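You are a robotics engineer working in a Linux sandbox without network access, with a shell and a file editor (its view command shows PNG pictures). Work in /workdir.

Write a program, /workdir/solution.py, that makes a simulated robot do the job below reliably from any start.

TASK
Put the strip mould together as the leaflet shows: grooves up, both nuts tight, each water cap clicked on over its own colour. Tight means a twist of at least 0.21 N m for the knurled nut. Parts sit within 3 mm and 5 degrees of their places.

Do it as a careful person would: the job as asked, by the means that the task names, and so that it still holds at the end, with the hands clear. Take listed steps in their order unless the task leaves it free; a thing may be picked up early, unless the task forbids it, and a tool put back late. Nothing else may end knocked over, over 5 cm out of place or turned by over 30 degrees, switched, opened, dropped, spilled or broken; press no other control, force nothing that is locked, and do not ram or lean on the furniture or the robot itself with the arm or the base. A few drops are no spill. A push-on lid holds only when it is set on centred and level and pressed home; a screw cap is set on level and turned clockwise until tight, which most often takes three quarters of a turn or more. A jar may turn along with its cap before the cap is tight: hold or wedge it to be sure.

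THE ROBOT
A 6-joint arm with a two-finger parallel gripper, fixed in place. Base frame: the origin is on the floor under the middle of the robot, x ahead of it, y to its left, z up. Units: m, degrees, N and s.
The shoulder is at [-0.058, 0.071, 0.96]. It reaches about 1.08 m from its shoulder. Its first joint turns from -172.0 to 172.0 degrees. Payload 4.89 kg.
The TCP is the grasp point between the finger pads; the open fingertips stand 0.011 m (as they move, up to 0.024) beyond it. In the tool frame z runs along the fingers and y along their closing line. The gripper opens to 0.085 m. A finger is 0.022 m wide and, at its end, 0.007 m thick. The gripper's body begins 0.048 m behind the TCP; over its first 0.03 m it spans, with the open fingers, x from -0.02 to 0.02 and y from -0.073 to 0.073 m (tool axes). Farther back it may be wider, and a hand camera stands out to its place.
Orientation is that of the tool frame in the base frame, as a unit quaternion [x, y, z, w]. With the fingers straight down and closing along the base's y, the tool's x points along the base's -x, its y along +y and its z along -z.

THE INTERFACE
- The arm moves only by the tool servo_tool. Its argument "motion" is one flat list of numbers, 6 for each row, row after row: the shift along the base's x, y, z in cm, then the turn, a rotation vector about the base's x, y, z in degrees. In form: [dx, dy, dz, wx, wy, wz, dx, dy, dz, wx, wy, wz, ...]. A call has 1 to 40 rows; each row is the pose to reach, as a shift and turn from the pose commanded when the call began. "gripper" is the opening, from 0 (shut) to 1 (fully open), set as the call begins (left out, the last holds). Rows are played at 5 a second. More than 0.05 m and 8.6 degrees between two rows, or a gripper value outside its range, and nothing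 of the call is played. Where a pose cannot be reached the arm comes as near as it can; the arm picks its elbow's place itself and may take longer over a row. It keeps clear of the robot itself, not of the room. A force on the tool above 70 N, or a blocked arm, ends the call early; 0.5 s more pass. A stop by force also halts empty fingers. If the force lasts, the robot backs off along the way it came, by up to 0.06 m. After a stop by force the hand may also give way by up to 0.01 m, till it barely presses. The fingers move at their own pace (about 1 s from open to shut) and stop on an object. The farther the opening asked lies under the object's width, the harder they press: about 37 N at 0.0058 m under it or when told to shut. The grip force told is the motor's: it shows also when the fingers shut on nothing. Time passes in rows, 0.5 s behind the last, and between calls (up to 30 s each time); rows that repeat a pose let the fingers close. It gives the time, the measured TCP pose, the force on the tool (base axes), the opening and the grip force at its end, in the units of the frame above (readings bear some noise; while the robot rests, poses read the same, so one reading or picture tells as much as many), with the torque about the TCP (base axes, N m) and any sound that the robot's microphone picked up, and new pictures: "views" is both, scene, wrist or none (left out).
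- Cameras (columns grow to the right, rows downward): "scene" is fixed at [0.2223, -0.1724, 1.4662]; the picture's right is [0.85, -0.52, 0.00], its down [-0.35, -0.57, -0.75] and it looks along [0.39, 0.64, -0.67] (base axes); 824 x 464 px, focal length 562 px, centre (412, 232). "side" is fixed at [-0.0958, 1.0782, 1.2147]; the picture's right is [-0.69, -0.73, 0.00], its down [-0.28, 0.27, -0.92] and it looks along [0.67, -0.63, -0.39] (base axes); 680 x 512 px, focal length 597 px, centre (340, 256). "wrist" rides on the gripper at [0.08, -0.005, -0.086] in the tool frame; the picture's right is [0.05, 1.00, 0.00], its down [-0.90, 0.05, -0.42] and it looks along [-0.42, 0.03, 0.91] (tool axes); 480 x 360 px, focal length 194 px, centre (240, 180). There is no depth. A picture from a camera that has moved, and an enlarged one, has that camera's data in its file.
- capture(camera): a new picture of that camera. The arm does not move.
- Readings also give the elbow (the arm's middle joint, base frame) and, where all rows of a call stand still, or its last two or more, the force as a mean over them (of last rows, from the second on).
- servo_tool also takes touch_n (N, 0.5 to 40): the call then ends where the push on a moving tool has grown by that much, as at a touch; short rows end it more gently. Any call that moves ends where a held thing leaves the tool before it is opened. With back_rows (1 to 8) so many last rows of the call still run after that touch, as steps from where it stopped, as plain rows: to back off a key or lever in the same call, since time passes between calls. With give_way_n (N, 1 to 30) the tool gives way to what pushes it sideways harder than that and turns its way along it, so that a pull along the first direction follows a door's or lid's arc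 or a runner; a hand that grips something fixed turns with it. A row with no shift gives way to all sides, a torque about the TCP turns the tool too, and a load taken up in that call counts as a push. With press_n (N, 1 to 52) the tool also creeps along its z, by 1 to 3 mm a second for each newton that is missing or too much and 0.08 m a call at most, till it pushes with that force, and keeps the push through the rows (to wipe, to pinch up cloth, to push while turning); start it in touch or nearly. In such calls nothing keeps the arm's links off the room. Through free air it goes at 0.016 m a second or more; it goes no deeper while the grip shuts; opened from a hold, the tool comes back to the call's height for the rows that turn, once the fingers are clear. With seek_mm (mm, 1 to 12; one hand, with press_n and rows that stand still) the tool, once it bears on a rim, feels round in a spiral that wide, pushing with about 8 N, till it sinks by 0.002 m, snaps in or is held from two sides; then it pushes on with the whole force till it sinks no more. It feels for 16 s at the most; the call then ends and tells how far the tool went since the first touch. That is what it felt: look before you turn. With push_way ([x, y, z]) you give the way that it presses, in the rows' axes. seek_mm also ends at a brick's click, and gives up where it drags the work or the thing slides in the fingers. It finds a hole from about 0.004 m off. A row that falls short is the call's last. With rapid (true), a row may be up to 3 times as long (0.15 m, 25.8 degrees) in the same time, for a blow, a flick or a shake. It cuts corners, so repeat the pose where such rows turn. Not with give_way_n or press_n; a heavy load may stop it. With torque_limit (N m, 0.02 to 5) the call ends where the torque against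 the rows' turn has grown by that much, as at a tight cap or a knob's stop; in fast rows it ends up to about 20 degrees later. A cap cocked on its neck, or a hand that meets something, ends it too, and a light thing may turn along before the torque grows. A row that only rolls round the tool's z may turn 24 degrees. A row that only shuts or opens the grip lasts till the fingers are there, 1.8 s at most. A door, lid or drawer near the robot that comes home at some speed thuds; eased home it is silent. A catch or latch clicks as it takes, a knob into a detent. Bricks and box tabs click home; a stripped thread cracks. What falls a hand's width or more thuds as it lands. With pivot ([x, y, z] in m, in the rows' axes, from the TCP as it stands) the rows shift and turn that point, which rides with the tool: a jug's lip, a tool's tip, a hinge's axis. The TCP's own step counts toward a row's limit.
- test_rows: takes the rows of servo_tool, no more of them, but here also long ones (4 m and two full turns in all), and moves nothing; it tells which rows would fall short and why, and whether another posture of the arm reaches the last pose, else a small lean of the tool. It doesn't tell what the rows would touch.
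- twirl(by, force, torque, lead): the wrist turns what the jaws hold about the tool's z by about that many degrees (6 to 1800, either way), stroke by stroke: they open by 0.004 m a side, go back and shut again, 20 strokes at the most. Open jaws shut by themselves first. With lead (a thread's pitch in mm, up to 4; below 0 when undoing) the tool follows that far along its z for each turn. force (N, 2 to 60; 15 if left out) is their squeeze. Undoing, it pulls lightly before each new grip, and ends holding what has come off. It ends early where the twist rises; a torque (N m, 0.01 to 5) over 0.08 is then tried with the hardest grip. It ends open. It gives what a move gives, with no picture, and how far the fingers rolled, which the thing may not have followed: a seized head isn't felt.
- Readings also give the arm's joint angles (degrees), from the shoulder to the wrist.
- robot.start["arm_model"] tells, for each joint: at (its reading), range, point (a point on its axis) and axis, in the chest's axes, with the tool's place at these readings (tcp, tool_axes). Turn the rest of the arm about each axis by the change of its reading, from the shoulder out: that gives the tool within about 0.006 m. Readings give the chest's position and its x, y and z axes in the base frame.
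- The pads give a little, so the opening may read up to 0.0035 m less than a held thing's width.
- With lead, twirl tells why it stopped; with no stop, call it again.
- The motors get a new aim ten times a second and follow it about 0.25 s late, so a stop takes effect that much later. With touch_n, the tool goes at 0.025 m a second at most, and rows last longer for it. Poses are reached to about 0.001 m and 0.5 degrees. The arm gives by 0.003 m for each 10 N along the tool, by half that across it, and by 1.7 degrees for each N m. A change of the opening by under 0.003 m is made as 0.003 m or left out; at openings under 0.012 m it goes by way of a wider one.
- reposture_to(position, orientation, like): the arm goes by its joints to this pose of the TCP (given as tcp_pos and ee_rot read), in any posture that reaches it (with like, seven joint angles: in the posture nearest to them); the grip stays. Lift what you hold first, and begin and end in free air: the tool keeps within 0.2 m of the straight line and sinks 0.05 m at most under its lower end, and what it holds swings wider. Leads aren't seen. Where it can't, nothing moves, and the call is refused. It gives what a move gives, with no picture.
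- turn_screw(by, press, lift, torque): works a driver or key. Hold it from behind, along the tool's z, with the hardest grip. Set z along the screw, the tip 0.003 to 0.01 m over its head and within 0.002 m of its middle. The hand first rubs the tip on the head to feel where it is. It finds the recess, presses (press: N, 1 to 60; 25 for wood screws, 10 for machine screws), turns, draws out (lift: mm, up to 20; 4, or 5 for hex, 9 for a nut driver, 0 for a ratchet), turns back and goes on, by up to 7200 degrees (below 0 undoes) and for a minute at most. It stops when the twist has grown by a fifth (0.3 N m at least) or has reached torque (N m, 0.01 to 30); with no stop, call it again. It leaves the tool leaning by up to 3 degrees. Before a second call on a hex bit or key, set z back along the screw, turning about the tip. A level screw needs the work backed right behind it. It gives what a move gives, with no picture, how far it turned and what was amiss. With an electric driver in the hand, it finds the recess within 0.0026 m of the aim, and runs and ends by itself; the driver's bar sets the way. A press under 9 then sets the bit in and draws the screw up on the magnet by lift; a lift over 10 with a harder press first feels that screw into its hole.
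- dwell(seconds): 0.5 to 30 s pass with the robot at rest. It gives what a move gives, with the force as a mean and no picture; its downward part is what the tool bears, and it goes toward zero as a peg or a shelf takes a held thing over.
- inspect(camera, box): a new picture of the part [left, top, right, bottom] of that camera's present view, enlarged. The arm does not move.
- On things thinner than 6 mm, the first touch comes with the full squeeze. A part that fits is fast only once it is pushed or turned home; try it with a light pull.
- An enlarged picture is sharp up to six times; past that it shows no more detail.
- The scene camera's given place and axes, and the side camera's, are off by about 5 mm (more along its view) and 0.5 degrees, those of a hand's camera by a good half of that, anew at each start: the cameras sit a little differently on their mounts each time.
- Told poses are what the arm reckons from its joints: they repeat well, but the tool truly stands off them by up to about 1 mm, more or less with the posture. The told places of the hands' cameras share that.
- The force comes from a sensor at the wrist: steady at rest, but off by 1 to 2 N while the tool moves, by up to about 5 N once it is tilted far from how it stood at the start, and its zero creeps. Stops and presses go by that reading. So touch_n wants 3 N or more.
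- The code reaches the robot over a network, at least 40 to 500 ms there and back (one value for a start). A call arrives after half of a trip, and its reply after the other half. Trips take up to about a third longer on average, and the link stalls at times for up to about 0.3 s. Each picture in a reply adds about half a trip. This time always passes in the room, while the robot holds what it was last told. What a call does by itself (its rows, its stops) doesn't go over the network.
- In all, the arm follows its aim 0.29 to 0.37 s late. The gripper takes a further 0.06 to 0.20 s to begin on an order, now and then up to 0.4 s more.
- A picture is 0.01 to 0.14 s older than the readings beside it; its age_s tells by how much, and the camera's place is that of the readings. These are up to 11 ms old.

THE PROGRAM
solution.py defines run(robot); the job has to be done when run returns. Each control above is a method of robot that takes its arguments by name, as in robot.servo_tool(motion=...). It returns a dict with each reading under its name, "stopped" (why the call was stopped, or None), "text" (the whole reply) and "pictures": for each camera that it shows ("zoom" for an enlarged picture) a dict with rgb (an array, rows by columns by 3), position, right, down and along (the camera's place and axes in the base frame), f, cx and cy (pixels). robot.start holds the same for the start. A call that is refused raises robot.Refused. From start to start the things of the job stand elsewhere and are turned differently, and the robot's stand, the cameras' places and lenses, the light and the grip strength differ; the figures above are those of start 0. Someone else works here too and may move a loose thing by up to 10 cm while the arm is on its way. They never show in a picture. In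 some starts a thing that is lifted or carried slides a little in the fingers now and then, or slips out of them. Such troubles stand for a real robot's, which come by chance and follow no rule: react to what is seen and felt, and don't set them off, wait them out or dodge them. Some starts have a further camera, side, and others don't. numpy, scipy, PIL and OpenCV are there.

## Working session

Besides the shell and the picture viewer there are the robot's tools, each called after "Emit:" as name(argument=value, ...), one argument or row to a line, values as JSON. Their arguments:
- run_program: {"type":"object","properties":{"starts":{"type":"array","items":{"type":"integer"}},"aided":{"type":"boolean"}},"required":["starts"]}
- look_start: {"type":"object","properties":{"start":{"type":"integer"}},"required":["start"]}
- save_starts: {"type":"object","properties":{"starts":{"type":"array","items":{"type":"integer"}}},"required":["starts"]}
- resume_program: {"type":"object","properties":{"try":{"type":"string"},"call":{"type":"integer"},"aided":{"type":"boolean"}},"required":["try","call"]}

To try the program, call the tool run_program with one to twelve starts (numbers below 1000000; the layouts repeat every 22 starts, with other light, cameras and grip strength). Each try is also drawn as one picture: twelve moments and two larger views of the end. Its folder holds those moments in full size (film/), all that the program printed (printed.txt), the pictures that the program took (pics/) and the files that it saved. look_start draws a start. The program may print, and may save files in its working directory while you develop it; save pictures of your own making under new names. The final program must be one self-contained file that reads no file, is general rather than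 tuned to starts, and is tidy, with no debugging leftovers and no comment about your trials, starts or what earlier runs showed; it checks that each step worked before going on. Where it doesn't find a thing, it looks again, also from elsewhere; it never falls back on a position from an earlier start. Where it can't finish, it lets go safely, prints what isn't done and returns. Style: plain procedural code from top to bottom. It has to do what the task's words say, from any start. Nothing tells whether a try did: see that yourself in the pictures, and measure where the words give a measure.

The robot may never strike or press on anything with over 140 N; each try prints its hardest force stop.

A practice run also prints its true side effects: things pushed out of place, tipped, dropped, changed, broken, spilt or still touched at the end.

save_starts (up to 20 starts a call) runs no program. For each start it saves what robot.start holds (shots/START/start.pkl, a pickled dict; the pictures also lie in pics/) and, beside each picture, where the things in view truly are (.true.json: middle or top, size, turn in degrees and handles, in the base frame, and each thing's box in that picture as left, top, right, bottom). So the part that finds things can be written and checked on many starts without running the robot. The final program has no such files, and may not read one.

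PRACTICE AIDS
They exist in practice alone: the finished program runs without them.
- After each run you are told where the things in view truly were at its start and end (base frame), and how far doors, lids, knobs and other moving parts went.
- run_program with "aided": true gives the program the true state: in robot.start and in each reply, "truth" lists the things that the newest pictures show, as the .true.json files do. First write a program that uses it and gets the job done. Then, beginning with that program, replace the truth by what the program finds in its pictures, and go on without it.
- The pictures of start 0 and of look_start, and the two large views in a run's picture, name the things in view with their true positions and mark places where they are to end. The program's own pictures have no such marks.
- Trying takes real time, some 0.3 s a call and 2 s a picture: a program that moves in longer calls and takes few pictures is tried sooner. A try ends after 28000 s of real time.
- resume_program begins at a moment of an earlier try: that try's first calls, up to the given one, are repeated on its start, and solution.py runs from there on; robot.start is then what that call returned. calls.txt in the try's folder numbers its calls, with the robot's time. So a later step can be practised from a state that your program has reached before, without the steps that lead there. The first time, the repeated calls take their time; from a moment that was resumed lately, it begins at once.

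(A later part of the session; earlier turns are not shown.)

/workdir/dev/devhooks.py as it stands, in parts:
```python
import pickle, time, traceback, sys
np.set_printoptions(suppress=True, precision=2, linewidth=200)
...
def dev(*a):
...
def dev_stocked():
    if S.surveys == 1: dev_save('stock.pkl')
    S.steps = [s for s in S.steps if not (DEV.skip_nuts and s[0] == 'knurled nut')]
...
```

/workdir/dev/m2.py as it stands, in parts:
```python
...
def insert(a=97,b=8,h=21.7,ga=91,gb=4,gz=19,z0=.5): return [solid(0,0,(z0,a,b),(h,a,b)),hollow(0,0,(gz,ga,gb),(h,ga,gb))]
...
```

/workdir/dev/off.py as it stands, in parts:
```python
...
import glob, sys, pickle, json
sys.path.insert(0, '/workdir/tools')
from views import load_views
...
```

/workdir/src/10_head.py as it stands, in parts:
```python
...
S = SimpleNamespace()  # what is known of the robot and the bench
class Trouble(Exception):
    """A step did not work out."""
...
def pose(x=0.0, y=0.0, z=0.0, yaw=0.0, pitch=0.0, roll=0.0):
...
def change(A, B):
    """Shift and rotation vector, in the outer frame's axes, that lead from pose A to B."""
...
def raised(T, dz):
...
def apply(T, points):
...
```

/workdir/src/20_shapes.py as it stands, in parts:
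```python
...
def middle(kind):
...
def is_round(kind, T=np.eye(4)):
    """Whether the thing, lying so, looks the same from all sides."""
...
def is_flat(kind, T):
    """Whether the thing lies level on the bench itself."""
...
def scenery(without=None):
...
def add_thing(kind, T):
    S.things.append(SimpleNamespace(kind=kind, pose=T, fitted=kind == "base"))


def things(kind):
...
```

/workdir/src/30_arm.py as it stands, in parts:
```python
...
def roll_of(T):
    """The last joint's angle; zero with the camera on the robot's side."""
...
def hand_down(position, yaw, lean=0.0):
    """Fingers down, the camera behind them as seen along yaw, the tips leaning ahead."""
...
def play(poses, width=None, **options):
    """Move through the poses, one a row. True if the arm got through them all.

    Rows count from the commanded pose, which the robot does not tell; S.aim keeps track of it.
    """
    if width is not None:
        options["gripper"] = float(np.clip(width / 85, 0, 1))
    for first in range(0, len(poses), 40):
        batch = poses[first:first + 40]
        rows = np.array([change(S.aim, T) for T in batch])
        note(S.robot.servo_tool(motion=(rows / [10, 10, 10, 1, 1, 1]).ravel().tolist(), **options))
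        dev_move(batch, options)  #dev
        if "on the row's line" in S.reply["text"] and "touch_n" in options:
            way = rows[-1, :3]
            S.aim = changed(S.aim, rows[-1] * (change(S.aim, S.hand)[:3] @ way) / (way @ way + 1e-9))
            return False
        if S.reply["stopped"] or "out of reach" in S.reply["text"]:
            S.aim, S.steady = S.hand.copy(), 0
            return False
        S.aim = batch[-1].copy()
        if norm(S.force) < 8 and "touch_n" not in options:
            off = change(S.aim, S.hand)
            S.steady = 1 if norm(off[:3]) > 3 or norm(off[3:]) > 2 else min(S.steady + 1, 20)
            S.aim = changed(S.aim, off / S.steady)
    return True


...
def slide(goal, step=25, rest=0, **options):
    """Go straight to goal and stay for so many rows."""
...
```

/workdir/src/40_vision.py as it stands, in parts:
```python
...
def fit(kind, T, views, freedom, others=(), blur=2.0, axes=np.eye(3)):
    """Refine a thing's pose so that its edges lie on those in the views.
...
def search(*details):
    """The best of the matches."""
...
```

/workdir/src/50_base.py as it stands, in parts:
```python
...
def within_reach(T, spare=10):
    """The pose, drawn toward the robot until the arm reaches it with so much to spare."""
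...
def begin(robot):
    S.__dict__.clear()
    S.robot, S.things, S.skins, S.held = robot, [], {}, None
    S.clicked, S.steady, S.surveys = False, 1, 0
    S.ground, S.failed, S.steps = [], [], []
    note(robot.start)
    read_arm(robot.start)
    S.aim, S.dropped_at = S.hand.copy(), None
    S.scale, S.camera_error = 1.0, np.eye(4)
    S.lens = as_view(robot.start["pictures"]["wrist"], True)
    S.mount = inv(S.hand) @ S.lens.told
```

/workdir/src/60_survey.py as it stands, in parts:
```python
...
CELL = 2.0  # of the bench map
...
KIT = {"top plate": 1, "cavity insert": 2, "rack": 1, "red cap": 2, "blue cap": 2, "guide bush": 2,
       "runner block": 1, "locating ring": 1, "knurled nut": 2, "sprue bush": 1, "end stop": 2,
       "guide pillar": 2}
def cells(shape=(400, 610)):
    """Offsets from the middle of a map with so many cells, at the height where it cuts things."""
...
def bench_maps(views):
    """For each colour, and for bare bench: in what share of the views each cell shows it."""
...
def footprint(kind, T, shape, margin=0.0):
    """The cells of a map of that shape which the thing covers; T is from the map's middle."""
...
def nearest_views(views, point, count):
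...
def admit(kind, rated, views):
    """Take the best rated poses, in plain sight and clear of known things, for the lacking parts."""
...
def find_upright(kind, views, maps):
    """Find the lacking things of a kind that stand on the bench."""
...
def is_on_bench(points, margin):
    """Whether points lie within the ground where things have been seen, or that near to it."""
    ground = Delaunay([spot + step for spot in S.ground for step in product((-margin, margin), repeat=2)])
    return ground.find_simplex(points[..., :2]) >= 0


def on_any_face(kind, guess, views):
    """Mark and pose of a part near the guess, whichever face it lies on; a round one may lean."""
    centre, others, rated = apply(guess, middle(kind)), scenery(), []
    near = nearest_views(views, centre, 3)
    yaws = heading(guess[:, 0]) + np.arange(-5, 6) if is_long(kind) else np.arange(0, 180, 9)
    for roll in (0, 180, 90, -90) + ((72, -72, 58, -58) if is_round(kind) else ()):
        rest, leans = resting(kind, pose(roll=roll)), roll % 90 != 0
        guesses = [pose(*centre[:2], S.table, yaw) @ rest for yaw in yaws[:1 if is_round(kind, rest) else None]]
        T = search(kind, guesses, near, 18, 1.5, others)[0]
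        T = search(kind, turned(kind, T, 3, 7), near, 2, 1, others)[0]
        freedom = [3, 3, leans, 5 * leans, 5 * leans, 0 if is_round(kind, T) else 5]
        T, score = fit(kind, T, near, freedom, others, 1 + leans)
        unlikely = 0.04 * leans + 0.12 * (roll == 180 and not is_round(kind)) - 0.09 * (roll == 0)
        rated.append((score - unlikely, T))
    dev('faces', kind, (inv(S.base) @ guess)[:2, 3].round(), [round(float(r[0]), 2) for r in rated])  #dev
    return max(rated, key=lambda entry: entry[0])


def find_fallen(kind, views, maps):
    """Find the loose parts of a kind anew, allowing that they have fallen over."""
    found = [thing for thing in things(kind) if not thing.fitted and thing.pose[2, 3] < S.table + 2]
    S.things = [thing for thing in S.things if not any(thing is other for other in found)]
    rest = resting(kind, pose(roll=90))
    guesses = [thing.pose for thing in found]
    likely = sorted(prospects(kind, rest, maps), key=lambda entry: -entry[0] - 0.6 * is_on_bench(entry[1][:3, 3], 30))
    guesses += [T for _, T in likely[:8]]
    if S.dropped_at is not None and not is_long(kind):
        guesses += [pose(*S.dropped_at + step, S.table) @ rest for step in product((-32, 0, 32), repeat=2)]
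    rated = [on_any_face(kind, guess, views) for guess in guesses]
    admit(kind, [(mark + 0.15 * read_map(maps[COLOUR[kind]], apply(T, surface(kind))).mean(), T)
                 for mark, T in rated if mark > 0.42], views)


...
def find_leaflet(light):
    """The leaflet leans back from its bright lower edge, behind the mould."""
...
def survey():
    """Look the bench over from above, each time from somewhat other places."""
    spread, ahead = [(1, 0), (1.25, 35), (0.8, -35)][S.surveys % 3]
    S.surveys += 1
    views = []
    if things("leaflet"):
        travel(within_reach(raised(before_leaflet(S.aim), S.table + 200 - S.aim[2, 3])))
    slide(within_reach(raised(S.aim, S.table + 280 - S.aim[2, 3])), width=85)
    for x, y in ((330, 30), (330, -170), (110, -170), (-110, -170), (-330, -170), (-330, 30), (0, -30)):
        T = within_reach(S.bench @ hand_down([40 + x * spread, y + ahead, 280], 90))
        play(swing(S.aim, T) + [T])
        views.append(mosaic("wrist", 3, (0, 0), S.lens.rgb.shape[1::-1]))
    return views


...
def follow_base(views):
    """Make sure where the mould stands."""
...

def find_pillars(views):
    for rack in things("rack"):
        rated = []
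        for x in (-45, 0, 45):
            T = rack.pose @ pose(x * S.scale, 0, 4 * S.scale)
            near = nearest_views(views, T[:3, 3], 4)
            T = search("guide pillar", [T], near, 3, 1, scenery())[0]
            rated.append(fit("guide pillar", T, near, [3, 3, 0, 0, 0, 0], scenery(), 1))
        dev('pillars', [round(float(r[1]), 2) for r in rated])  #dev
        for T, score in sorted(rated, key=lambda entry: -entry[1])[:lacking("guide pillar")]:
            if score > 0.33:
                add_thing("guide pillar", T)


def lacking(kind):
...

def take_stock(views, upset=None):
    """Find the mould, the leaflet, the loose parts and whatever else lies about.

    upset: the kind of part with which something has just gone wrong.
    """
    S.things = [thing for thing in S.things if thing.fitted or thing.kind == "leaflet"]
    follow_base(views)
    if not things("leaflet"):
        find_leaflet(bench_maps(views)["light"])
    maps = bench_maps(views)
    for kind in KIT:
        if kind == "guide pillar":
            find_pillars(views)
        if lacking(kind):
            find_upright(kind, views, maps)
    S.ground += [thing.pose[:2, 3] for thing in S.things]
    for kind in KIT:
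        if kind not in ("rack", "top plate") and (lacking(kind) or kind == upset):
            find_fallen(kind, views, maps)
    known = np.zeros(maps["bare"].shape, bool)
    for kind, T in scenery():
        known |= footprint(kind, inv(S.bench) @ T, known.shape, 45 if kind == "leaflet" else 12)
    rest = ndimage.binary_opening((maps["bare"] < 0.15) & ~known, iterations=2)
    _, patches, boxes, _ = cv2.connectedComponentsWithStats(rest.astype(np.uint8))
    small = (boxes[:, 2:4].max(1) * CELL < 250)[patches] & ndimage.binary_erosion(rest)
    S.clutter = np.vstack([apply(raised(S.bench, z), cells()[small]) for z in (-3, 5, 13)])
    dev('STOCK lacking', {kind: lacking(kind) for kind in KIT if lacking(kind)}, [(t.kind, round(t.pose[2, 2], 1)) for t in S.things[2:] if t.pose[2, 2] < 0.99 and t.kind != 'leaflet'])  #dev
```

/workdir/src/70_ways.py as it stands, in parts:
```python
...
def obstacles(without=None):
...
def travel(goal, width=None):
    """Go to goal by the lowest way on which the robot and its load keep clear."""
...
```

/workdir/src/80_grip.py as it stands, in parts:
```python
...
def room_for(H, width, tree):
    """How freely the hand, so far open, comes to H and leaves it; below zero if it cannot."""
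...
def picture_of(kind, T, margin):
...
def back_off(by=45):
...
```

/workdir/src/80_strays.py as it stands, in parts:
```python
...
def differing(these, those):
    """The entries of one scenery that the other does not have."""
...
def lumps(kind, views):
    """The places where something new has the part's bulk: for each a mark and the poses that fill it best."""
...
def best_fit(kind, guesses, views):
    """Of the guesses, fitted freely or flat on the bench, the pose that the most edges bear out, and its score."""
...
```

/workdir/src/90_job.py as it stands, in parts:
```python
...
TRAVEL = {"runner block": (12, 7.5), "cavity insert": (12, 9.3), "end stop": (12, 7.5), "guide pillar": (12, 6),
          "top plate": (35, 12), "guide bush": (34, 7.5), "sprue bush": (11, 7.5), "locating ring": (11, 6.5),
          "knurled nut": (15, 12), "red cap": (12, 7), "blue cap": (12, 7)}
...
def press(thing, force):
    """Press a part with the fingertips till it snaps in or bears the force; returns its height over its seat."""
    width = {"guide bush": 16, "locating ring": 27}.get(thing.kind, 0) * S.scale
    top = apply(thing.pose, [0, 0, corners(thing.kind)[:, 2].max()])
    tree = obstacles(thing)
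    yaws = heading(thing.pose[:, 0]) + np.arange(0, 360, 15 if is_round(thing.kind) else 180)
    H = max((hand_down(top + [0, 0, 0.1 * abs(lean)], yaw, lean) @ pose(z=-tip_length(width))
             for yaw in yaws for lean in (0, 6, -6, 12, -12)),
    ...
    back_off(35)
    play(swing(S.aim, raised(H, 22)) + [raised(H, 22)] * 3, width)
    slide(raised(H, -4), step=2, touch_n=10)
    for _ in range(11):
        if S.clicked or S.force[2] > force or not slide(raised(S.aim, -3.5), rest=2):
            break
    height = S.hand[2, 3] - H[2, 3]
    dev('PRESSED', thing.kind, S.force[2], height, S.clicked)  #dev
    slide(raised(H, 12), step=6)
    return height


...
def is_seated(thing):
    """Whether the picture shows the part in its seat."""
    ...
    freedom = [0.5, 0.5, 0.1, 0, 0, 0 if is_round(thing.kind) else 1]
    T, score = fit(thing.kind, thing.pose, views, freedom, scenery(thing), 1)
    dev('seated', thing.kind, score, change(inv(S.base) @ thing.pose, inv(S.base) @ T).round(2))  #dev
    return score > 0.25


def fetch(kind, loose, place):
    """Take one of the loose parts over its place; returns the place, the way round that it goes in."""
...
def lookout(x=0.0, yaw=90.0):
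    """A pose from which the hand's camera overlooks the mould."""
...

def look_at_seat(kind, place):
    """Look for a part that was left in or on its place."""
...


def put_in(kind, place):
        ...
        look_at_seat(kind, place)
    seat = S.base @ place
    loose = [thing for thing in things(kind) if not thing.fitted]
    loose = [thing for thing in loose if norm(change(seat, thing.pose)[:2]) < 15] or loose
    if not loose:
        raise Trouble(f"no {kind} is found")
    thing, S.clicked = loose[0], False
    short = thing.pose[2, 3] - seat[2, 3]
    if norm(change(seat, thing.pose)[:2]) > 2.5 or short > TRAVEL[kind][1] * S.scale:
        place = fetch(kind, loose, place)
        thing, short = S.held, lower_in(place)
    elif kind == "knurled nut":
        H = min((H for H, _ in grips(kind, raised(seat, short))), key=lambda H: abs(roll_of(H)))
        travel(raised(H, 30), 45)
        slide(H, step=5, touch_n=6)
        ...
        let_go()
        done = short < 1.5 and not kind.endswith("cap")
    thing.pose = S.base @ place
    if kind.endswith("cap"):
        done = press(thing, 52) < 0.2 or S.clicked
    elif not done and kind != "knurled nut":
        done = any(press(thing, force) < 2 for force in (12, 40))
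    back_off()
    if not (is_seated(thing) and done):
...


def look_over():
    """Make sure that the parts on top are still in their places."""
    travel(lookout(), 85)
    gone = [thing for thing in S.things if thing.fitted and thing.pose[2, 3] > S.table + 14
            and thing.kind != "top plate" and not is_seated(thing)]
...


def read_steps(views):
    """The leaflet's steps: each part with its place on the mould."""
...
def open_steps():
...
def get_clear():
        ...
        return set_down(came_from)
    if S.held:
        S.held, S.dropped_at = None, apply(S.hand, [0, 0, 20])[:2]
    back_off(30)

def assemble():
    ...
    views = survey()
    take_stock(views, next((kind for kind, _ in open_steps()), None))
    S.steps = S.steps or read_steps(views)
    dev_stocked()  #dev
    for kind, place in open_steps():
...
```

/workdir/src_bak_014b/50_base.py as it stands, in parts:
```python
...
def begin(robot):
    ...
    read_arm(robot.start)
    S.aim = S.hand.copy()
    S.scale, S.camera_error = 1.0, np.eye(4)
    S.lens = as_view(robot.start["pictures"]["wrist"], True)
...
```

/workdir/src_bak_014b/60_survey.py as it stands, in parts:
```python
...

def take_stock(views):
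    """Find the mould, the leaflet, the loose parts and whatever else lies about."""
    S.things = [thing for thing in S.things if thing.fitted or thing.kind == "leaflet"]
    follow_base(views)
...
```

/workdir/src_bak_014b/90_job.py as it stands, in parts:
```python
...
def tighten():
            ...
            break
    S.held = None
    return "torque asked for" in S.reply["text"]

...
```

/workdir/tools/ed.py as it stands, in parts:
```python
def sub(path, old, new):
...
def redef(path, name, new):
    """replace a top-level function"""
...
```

```bash
cd /workdir && python3 - <<'E'
import sys
sys.path.insert(0,'/workdir/tools')
from ed import *
# ---- survey
redef('60_survey.py', 'on_any_face', '')
redef('60_survey.py', 'find_fallen', '')
redef('60_survey.py', 'take_stock', '''
def lies_still(thing, views):
    near = nearest_views(views, apply(thing.pose, middle(thing.kind)), 4)
    freedom = [1, 1, 0, 0, 0, 0 if is_round(thing.kind, thing.pose) else 2]
    T, score = fit(thing.kind, thing.pose, near, freedom, scenery(thing), 1)
    dev('still', thing.kind, score, change(thing.pose, T).round(1))  #dev
    return score > 0.33 and not differing([(thing.kind, T)], scenery())


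def find_clutter(maps):
    """Points on whatever else lies about."""
    known = np.zeros(maps["bare"].shape, bool)
    for kind, T in scenery():
        known |= footprint(kind, inv(S.bench) @ T, known.shape, 45 if kind == "leaflet" else 12)
    rest = ndimage.binary_opening((maps["bare"] < 0.15) & ~known, iterations=2)
    _, patches, boxes, _ = cv2.connectedComponentsWithStats(rest.astype(np.uint8))
    small = (boxes[:, 2:4].max(1) * CELL < 250)[patches] & ndimage.binary_erosion(rest)
    return np.vstack([apply(raised(S.bench, z), cells()[small]) for z in (-3, 5, 13)])


def take_stock(views):
    """Find the mould, the leaflet, the loose parts and the clutter."""
    follow_base(views)
    if not things("leaflet"):
        find_leaflet(bench_maps(views)["light"])
    maps = bench_maps(views)
    S.things = [thing for thing in S.things if thing.fitted or thing.kind == "leaflet"
                or thing is not S.handled and lies_still(thing, views)]
    for kind in KIT:
        if kind == "guide pillar":
            find_pillars(views)
        for _ in range(lacking(kind) if S.first_views and kind != "rack" else 0):
            find_stray(kind, views)
        if lacking(kind):
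            find_upright(kind, views, maps)
    if not S.first_views:
        S.first_views, S.first_scenery = views, scenery()
    S.clutter = find_clutter(maps)
    S.in_vain = S.in_vain + 1 if any(lacking(kind) for kind in KIT) else 0
    dev('STOCK lacking', {kind: lacking(kind) for kind in KIT if lacking(kind)}, [(t.kind, round(t.pose[2, 2], 1)) for t in S.things[2:] if t.pose[2, 2] < 0.99 and t.kind != 'leaflet'])  #dev
''')
sub('60_survey.py', '''    """Look the bench over from above, each time from somewhat other places."""
    spread, ahead = [(1, 0), (1.25, 35), (0.8, -35)][S.surveys % 3]
    S.surveys += 1
''', '''    """Look the bench over from above; after a look in vain, from somewhat other places."""
    spread, ahead = [(1, 0), (1.25, 35), (0.8, -35)][S.in_vain % 3]
''')
sub('60_survey.py', '''    ground = Delaunay([spot + step for spot in S.ground for step in product((-margin, margin), repeat=2)])''',
 '''    ground = Delaunay([T[:2, 3] + step for _, T in S.first_scenery for step in product((-margin, margin), repeat=2)])''')
sub('60_survey.py', "within the ground where things have been seen,", "within the ground where things stood at first,")
redef('60_survey.py', 'find_pillars', '''
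def find_pillars(views):
    """Find the lacking pillars in the rack's holes."""
    rated = []
    for rack, x in product(things("rack"), (-45, 0, 45)):
        T = rack.pose @ pose(x * S.scale, 0, 4 * S.scale)
        near, others = nearest_views(views, T[:3, 3], 4), [("rack", rack.pose)]
        T = search("guide pillar", [T], near, 3, 1, others)[0]
        T, score = fit("guide pillar", T, near, [3, 3, 0, 0, 0, 0], others, 1)
        dev('pillar', x, score)  #dev
        if score > 0.33:
            rated.append((score, T))
    admit("guide pillar", rated, views)
''')
sub('20_shapes.py', '''    S.things.append(SimpleNamespace(kind=kind, pose=T, fitted=kind == "base"))''', '''    S.things.append(SimpleNamespace(kind=kind, pose=T, fitted=kind == "base", astray=False))
    return S.things[-1]''')
sub('50_base.py', '''    S.robot, S.things, S.skins, S.held = robot, [], {}, None
    S.clicked, S.steady, S.surveys = False, 1, 0
    S.ground, S.failed, S.steps = [], [], []
''', '''    S.robot, S.skins, S.held, S.handled = robot, {}, None, None
    S.clicked, S.steady, S.in_vain = False, 1, 0
    S.things, S.first_views, S.failed, S.steps = [], [], [], []
''')
sub('50_base.py', "    S.aim, S.dropped_at = S.hand.copy(), None\n", "    S.aim = S.hand.copy()\n")
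# ---- strays
open('src/80_strays.py', 'a').write('''def close_ups(thing):
    """Pictures of a thing from three sides."""
    centre, tree, places, views = apply(thing.pose, middle(thing.kind)), obstacles(), [], []
    for yaw, (back, height) in product(range(0, 360, 15), ((30, 100), (0, 130), (80, 130), (80, 200))):
        H = within_reach(hand_down(apply(pose(*centre, yaw), [-back, 0, height]), yaw))
        view = SimpleNamespace(**{**vars(S.lens), "told": H @ S.mount, "hand": H, "width": 85})
        if nearest_views([view], centre, 1) and room_for(H, 85, tree) > 20:
            places.append(H)
    for roll in (-105, 0, 105) if places else ():
        H = min(places, key=lambda H: abs(roll_of(H) - roll) + norm(H[:3, 3] - centre) / 3)
        S.failed.append(H)  # until it has worked
        travel(H, 85)
        S.failed.pop()
        views.append(picture_of(thing.kind, thing.pose, 8))
    return views


def find_stray(kind, views):
    """Find a part that has been dropped, moved or left somewhere, however it lies."""
    places = lumps(kind, views)[:4]
    if S.handled and S.handled.kind == kind and not S.handled.fitted:
        places.append((0.1, [S.handled.pose]))
    rated = []
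    for mark, guesses in places:
        near = nearest_views(views, apply(guesses[0], middle(kind)), 4)
        if len(near) >= 2:
            T, score = best_fit(kind, guesses, near)
            dev('lump', kind, mark, score, apply(inv(S.base) @ T, middle(kind)).round(1), T[2, :3].round(2))  #dev
            rated.append((score + mark / 2, mark, [T] + guesses, near))
    least = 0.45 if kind == open_steps()[0][0] else 0.65
    for rating, mark, guesses, near in sorted(rated, key=lambda entry: -entry[0])[:2]:
        if rating > least - 0.1:
            thing = add_thing(kind, guesses[0])
            pictures = close_ups(thing)
            S.things.pop()
            T, score = best_fit(kind, guesses, pictures + near[:2])
            dev('STRAY', kind, mark, score, apply(inv(S.base) @ T, middle(kind)).round(1), T[2, :3].round(2), is_flat(kind, T))  #dev
            if score + mark / 2 > least:
                add_thing(kind, T).astray = True
                return


''')
# ---- job
redef('90_job.py', 'look_at_seat', '')
redef('90_job.py', 'lookout', '')
sub('90_job.py', "    travel(lookout(), 85)\n", "    travel(within_reach(S.base @ hand_down([0, -40, 150], 90)), 85)\n")
sub('90_job.py', '''    if lacking(kind):
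        look_at_seat(kind, place)
    seat = S.base @ place
    loose = [thing for thing in things(kind) if not thing.fitted]
    loose = [thing for thing in loose if norm(change(seat, thing.pose)[:2]) < 15] or loose
    if not loose:
        raise Trouble(f"no {kind} is found")
    thing, S.clicked = loose[0], False
    short = thing.pose[2, 3] - seat[2, 3]
    if norm(change(seat, thing.pose)[:2]) > 2.5 or short > TRAVEL[kind][1] * S.scale:
        place = fetch(kind, loose, place)
''', '''    seat = S.base @ place
    loose = [thing for thing in things(kind) if not thing.fitted]
    loose = ([thing for thing in loose if norm(change(seat, thing.pose)[:2]) < 15]
             or [thing for thing in loose if thing.astray] or loose)
    if not loose:
        raise Trouble(f"no {kind} is found")
    thing = S.handled = loose[0]
    short, S.clicked = thing.pose[2, 3] - seat[2, 3], False
    caught = (norm(change(seat, thing.pose)[:2]) < 2.5 and short < TRAVEL[kind][1] * S.scale
              and thing.pose[2, 2] > 0.98)
    if not caught:
        place = fetch(kind, loose, place)
''')
sub('90_job.py', '''        done = short < 1.5 and not kind.endswith("cap")
    thing.pose = S.base @ place
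    if kind.endswith("cap"):
        done = press(thing, 52) < 0.2 or S.clicked
    elif not done and kind != "knurled nut":
        done = any(press(thing, force) < 2 for force in (12, 40))
''', '''        done = short < 1.5 and not caught
    thing.pose = S.base @ place
    if kind.endswith("cap"):
        done = press(thing, 52) < 0.2 or S.clicked
    elif not done and kind != "knurled nut":
        done = any(press(thing, force) < 2 for force in (12, 40))
''')
sub('90_job.py', '''    slide(raised(H, -4), step=2, touch_n=10)
    for _ in range(11):
        if S.clicked or S.force[2] > force or not slide(raised(S.aim, -3.5), rest=2):
            break
''', '''    slide(raised(H, -4), step=2, touch_n=10)
    for _ in range(11):
        if S.hand[2, 3] < H[2, 3] - 3:
            S.handled.pose = raised(S.handled.pose, -100)
            raise Trouble(f"no {thing.kind} is felt in its place")
        if S.clicked or S.force[2] > force or not slide(raised(S.aim, -3.5), rest=2):
            break
'''.replace("            S.handled.pose = raised(S.handled.pose, -100)\n", "            S.things, S.handled = [other for other in S.things if other is not thing], None\n"))
sub('90_job.py', '''    if S.held:
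        S.held, S.dropped_at = None, apply(S.hand, [0, 0, 20])[:2]
    back_off(30)''', '''    S.held = None
    back_off(30)''')
sub('90_job.py', "    take_stock(views, next((kind for kind, _ in open_steps()), None))\n    S.steps = S.steps or read_steps(views)\n", "    take_stock(views)\n    S.steps = S.steps or read_steps(views)\n")
sub('90_job.py', '''    T, score = fit(thing.kind, thing.pose, views, freedom, scenery(thing), 1)
''', '''    T = search(thing.kind, [thing.pose], views, 1.5, 0.5, scenery(thing))[0]
    score = max(fit(thing.kind, guess, views, freedom, scenery(thing), 0.5)[1] for guess in (T, thing.pose))
''')
sub('30_arm.py', '''        if S.reply["stopped"] or "out of reach" in S.reply["text"]:
            S.aim, S.steady = S.hand.copy(), 0
''', '''        if S.reply["stopped"] or "out of reach" in S.reply["text"]:
            S.aim, S.steady = S.hand.copy(), 0
            if S.held and "left the tool" in S.reply["text"]:
                raise Trouble(f"the {S.held.kind} has slipped out of the fingers")
''')
E
sed -i 's/if S.surveys == 1: dev_save/if not os.path.exists("stock.pkl"): dev_save/; s/^import pickle, time/import os, pickle, time/; s/'"'tree', 'ground', 'skins')"'/'"'tree', 'first_views', 'skins')"'/; s/'"if k not in ('robot', 'reply')}"'/'"if k not in ('robot', 'reply', 'first_views')}"'/' dev/devhooks.py; grep -n "first_views" dev/devhooks.py; grep -h "left the tool" runs/0[12]*/dev.log | wc -l;  grep -h -A1 "left the tool" runs/0[12]*/dev.log | grep -v "^--" | cut -c1-110 | head -70
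```

```text
24:    return {k: v for k, v in vars(S).items() if k not in ('robot', 'lens', 'reply', 'views', 'clutter', 'bare', 'tree', 'first_views', 'skins')}
27:    with open(name, 'wb') as f: pickle.dump(({k: v for k, v in vars(S).items() if k not in ('robot', 'reply', 'first_views')}, SHAPES), f)
13
      mv t=264 n=17 {} p [-201.5 -174.3   51.2] err [-201.92 -154.93  -16.26    0.      0.    -55.97] F [-0.6 
TROUBLE the arm was stopped on its way
      mv t=612 n=21 {} p [ 311.  -177.6   88.1] err [ 311.21 -177.2     0.03   -0.06   -0.37  -22.87] F [-0.1 
TROUBLE the arm was stopped on its way
      mv t=203 n=20 {} p [-225.4   29.7   85.4] err [-226.28   47.62   19.43   -0.18    0.17  -74.76] F [ 0.6 
TROUBLE the arm was stopped on its way
      mv t=192 n=22 {} p [-233.    27.9  111.8] err [-232.94    8.9    44.68    0.09    0.27  -89.1 ] F [-0.3 
TROUBLE the arm was stopped on its way
      mv t=290 n=22 {} p [-236.4   28.7  106.4] err [-236.44    9.41   38.78    0.      0.18  -90.55] F [-0.6 
TROUBLE the arm was stopped on its way
      mv t=350 n=21 {} p [366.5 131.1 100.8] err [499.38 132.24 -10.06   0.04   0.26 -30.21] F [-0.1  0.6 -0.4
TROUBLE the arm was stopped on its way
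      mv t=291 n=9 {} p [-236.6  -86.2   54.5] err [-0.36 -0.07 -0.04  0.14  0.25 -0.16] F [ 1.2 -1.1 -0.4] T 
TROUBLE the arm was stopped on its way
      mv t=98 n=11 {} p [ 0.3 -0.1 64.8] err [ 0.48 -0.11 -0.75 -0.16  0.    0.11] F [-0.2  0.6 -0.3] T [0.07 
TROUBLE the arm was stopped on its way
      mv t=440 n=12 {} p [ -61.6 -127.5   94.7] err [ -61.51 -127.61   -0.32    0.16    0.16    3.76] F [-0.6 
TROUBLE the arm was stopped on its way
      mv t=544 n=35 {} p [ -60.8 -127.3  105.7] err [ -60.9  -127.2     9.78   -0.13   -0.37 -176.86] F [-0.  
TROUBLE the arm was stopped on its way
      mv t=767 n=19 {} p [188.  -96.8  86. ] err [187.64 -96.35   0.09  -0.     0.   -41.39] F [-0.1 -0.4 -0.3
TROUBLE the arm was stopped on its way
      mv t=252 n=28 {} p [ 341.8 -117.2   92.6] err [ 449.79 -117.1    30.      0.25    0.07  -20.21] F [-0.7 
TROUBLE the arm was stopped on its way
      mv t=452 n=12 {} p [ -10.1 -140.8   93.7] err [  -9.41 -140.77    0.15   -0.25   -0.07   -9.21] F [-0.7 
TROUBLE the arm was stopped on its way
```

```bash
cd /workdir && wc -l src/*.py && cat src/10_head.py src/30_arm.py
```

```text
   78 src/10_head.py
  148 src/20_shapes.py
  159 src/30_arm.py
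  245 src/40_vision.py
  150 src/50_base.py
  246 src/60_survey.py
   71 src/70_ways.py
  253 src/80_grip.py
  190 src/80_strays.py
  246 src/90_job.py
 1786 total
"""Put the strip mould together.

Lengths are in mm, angles in degrees, forces in N. A pose is a 4 x 4 matrix in the
robot's base frame. Things are located by fitting their edges to the wrist camera's
pictures; every part is looked at before it is gripped, in the hand, and once it is in.
"""
from itertools import combinations, islice, permutations, product
from types import SimpleNamespace

import cv2
import numpy as np
from numpy.linalg import inv, norm
from scipy import ndimage
from scipy.optimize import least_squares
from scipy.spatial import Delaunay, cKDTree
from scipy.spatial.transform import Rotation

S = SimpleNamespace()  # what is known of the robot and the bench


class Trouble(Exception):
    """A step did not work out."""


# ---------------------------------------------------------------- poses

def pose(x=0.0, y=0.0, z=0.0, yaw=0.0, pitch=0.0, roll=0.0):
    T = np.eye(4)
    T[:3, :3] = Rotation.from_euler("ZYX", [yaw, pitch, roll], degrees=True).as_matrix()
    T[:3, 3] = x, y, z
    return T


def twist(v):
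    """The pose for a shift and a rotation vector."""
    T = np.eye(4)
    T[:3, :3] = Rotation.from_rotvec(v[3:6], degrees=True).as_matrix()
    T[:3, 3] = v[:3]
    return T


def change(A, B):
    """Shift and rotation vector, in the outer frame's axes, that lead from pose A to B."""
    turn = Rotation.from_matrix(B[:3, :3] @ A[:3, :3].T).as_rotvec(degrees=True)
    return np.r_[B[:3, 3] - A[:3, 3], turn]


def changed(A, v):
    T = twist(v)
    T[:3, :3] = T[:3, :3] @ A[:3, :3]
    T[:3, 3] += A[:3, 3]
    return T


def raised(T, dz):
    return pose(z=dz) @ T


def apply(T, points):
    return np.asarray(points, float) @ T[:3, :3].T + T[:3, 3]


def unit(v):
    return v / (norm(v, axis=-1, keepdims=True) + 1e-12)


def heading(v):
    return np.degrees(np.arctan2(v[1], v[0]))


def angle_between(a, b):
    return np.degrees(np.arccos(np.clip(unit(np.array(a, float)) @ unit(np.array(b, float)), -1, 1)))


def wrapped(angle):
    return (angle + 180) % 360 - 180


# ---------------------------------------------------------------- the arm

def read_arm(start):
    """Link lengths of the arm, from its model."""
    model = start["arm_model"]
    point = (np.array(model["point"]) + start["chest position"]) * 1000
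    axis = np.array(model["axis"])
    tcp = (np.array(model["tcp"]) + start["chest position"]) * 1000
    S.shoulder = np.r_[point[0, :2], point[1, 2]]
    S.upper_arm = norm(np.cross(point[3] - point[1], axis[1]))
    S.forearm = norm(np.cross(point[4] - point[3], axis[1]))
    S.wrist_side = (point[5] - point[0]) @ axis[1]
    S.wrist_ahead = abs((point[6] - point[5]) @ axis[5])
    S.tool_length = abs((tcp - point[5]) @ axis[6])


def wrist(position, way):
    """For a tool at position pointing along way: the wrist's centre, its side and forward axes."""
    centre = position - S.tool_length * way
    out = (centre - S.shoulder)[:2]
    turn = np.arctan2(out[1], out[0]) - np.arcsin(min(1, S.wrist_side / norm(out)))
    side = np.array([-np.sin(turn), np.cos(turn), 0])
    return centre, side, unit(np.cross(way, side))


def roll_of(T):
    """The last joint's angle; zero with the camera on the robot's side."""
    ahead = wrist(T[:3, 3], T[:3, 2])[2]
    return np.degrees(np.arctan2(ahead @ T[:3, 1], -ahead @ T[:3, 0]))


def tool_pose(position, way, roll):
    T = np.eye(4)
    back = -wrist(position, way)[2]
    T[:3] = np.c_[back, np.cross(way, back), way, position]
    return T @ pose(yaw=roll)


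def hand_down(position, yaw, lean=0.0):
    """Fingers down, the camera behind them as seen along yaw, the tips leaning ahead."""
    return pose(*position, yaw=yaw, pitch=180 - lean)


def forearm_end(T):
    centre, side, ahead = wrist(T[:3, 3], T[:3, 2])
    return centre - S.wrist_ahead * ahead - S.wrist_side * side


def slack(T):
    """How much of the arm's length is to spare at this pose; below zero it is out of reach."""
    if abs(roll_of(T)) > 172:
        return -100.0
    span = norm(forearm_end(T) - S.shoulder)
    return min(S.upper_arm + S.forearm - 3 - span, span - 170)


def tip_length(width):
    """How far the fingertips stand beyond the TCP; the fingers swing on 57.5 mm links."""
    return np.sqrt(57.5 ** 2 - (width / 2 - 5.5) ** 2) - 33.3


def hand_balls(width):
    """The gripper and its camera as balls (x, y, z, radius) in the tool frame."""
    y, tip = width / 2, tip_length(width)
    finger = [(x, y + 3.7, tip - back, 3.7)
              for x in (-7.6, -2.5, 2.5, 7.6) for back in np.linspace(3.7, 36, 8)]
    finger += [(x, y + 7, tip - back, 6) for x in (-3, 3) for back in (24, 33)]
    finger += [(x, side, z, 11) for x in (-8, 8) for side, z in (
        (y + 12, tip - 48), (y + 21, tip - 55), (y / 2 + 38, tip - 72), (y / 4 + 46, -70),
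        (y / 4 + 46, -88), (y / 2 + 12, -48), (y / 4 + 14, -64), (34, -88))]
    finger = np.array(finger)
    body = [(x, y, -60, 12) for x in (-8, 8) for y in (-12, 0, 12)]
    body += [(0, 0, -98, 38), (0, 0, -135, 42), (0, 0, -170, 42), (0, 0, -205, 42),
             (-42, 0, -118, 27), (*apply(S.mount, [0, 0, -17]), 25), (52, 0, -120, 14)]
    return np.vstack([finger, finger * [1, -1, 1, 1], body])


def robot_balls(T, width):
    """The hand, wrist and forearm as balls in the base frame."""
    hand = hand_balls(width)
    centre, side, ahead = wrist(T[:3, 3], T[:3, 2])
    end = forearm_end(T)
    span = min(norm(end - S.shoulder), S.upper_arm + S.forearm)
    along = (span ** 2 + S.upper_arm ** 2 - S.forearm ** 2) / (2 * span)
    out = unit(end - S.shoulder)
    elbow = (S.shoulder + along * out
             + np.sqrt(max(0, S.upper_arm ** 2 - along ** 2)) * np.cross(out, side))
    chain = [centre, centre - (S.wrist_ahead + 15) * ahead, end - 20 * side, elbow]
    links = np.vstack([np.linspace(a, b, 6) for a, b in zip(chain, chain[1:])])
    return np.vstack([np.c_[apply(T, hand[:, :3]), hand[:, 3]],
                      np.c_[links, np.full(len(links), 46)]])


def note(reply):
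    """Take over the readings of a reply."""
    S.reply = reply
    S.hand = pose(*np.array(reply["tcp_pos"]) * 1000)
    S.hand[:3, :3] = Rotation.from_quat(reply["ee_rot"]).as_matrix()
    S.width = reply["width"] * 1000
    S.force = np.array(reply.get("mean force", reply["wrist_force"]))
    S.clicked |= any(row.startswith("heard") and ("snap" in row or "click" in row)
                     for row in reply["text"].splitlines())


def play(poses, width=None, **options):
    """Move through the poses, one a row. True if the arm got through them all.

    Rows count from the commanded pose, which the robot does not tell; S.aim keeps track of it.
    """
    if width is not None:
        options["gripper"] = float(np.clip(width / 85, 0, 1))
    for first in range(0, len(poses), 40):
        batch = poses[first:first + 40]
        rows = np.array([change(S.aim, T) for T in batch])
        note(S.robot.servo_tool(motion=(rows / [10, 10, 10, 1, 1, 1]).ravel().tolist(), **options))
        dev_move(batch, options)  #dev
        if "on the row's line" in S.reply["text"] and "touch_n" in options:
            way = rows[-1, :3]
            S.aim = changed(S.aim, rows[-1] * (change(S.aim, S.hand)[:3] @ way) / (way @ way + 1e-9))
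            return False
        if S.reply["stopped"] or "out of reach" in S.reply["text"]:
            S.aim, S.steady = S.hand.copy(), 0
            if S.held and "left the tool" in S.reply["text"]:
                raise Trouble(f"the {S.held.kind} has slipped out of the fingers")
            return False
        S.aim = batch[-1].copy()
        if norm(S.force) < 8 and "touch_n" not in options:
            off = change(S.aim, S.hand)
            S.steady = 1 if norm(off[:3]) > 3 or norm(off[3:]) > 2 else min(S.steady + 1, 20)
            S.aim = changed(S.aim, off / S.steady)
    return True


def line(A, B, step):
    """Poses from A to B in rows of at most step."""
    v = change(A, B)
    n = int(max(1, np.ceil(norm(v[:3]) / step), np.ceil(norm(v[3:]) / 7)))
    return [changed(A, v * (i + 1) / n) for i in range(n)]


def slide(goal, step=25, rest=0, **options):
    """Go straight to goal and stay for so many rows."""
    return play(line(S.aim, goal, step) + [goal] * rest, **options)


def swing(A, B):
    """Rows from A to B that keep the last joint within its range."""
    rolls = roll_of(A), roll_of(B)
    n = max(1, int(norm(change(A, B)[:3]) / 40))
    while True:
        poses = [tool_pose((1 - t) * A[:3, 3] + t * B[:3, 3], unit((1 - t) * A[:3, 2] + t * B[:3, 2]),
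                           (1 - t) * rolls[0] + t * rolls[1]) for t in np.arange(1, n + 1) / n]
        steps = np.array([change(a, b) for a, b in zip([A] + poses, poses)])
        excess = max(norm(steps[:, :3], axis=1).max() / 40, norm(steps[:, 3:], axis=1).max() / 8)
        if excess <= 1:
            return poses
        n = int(n * excess) + 1
```

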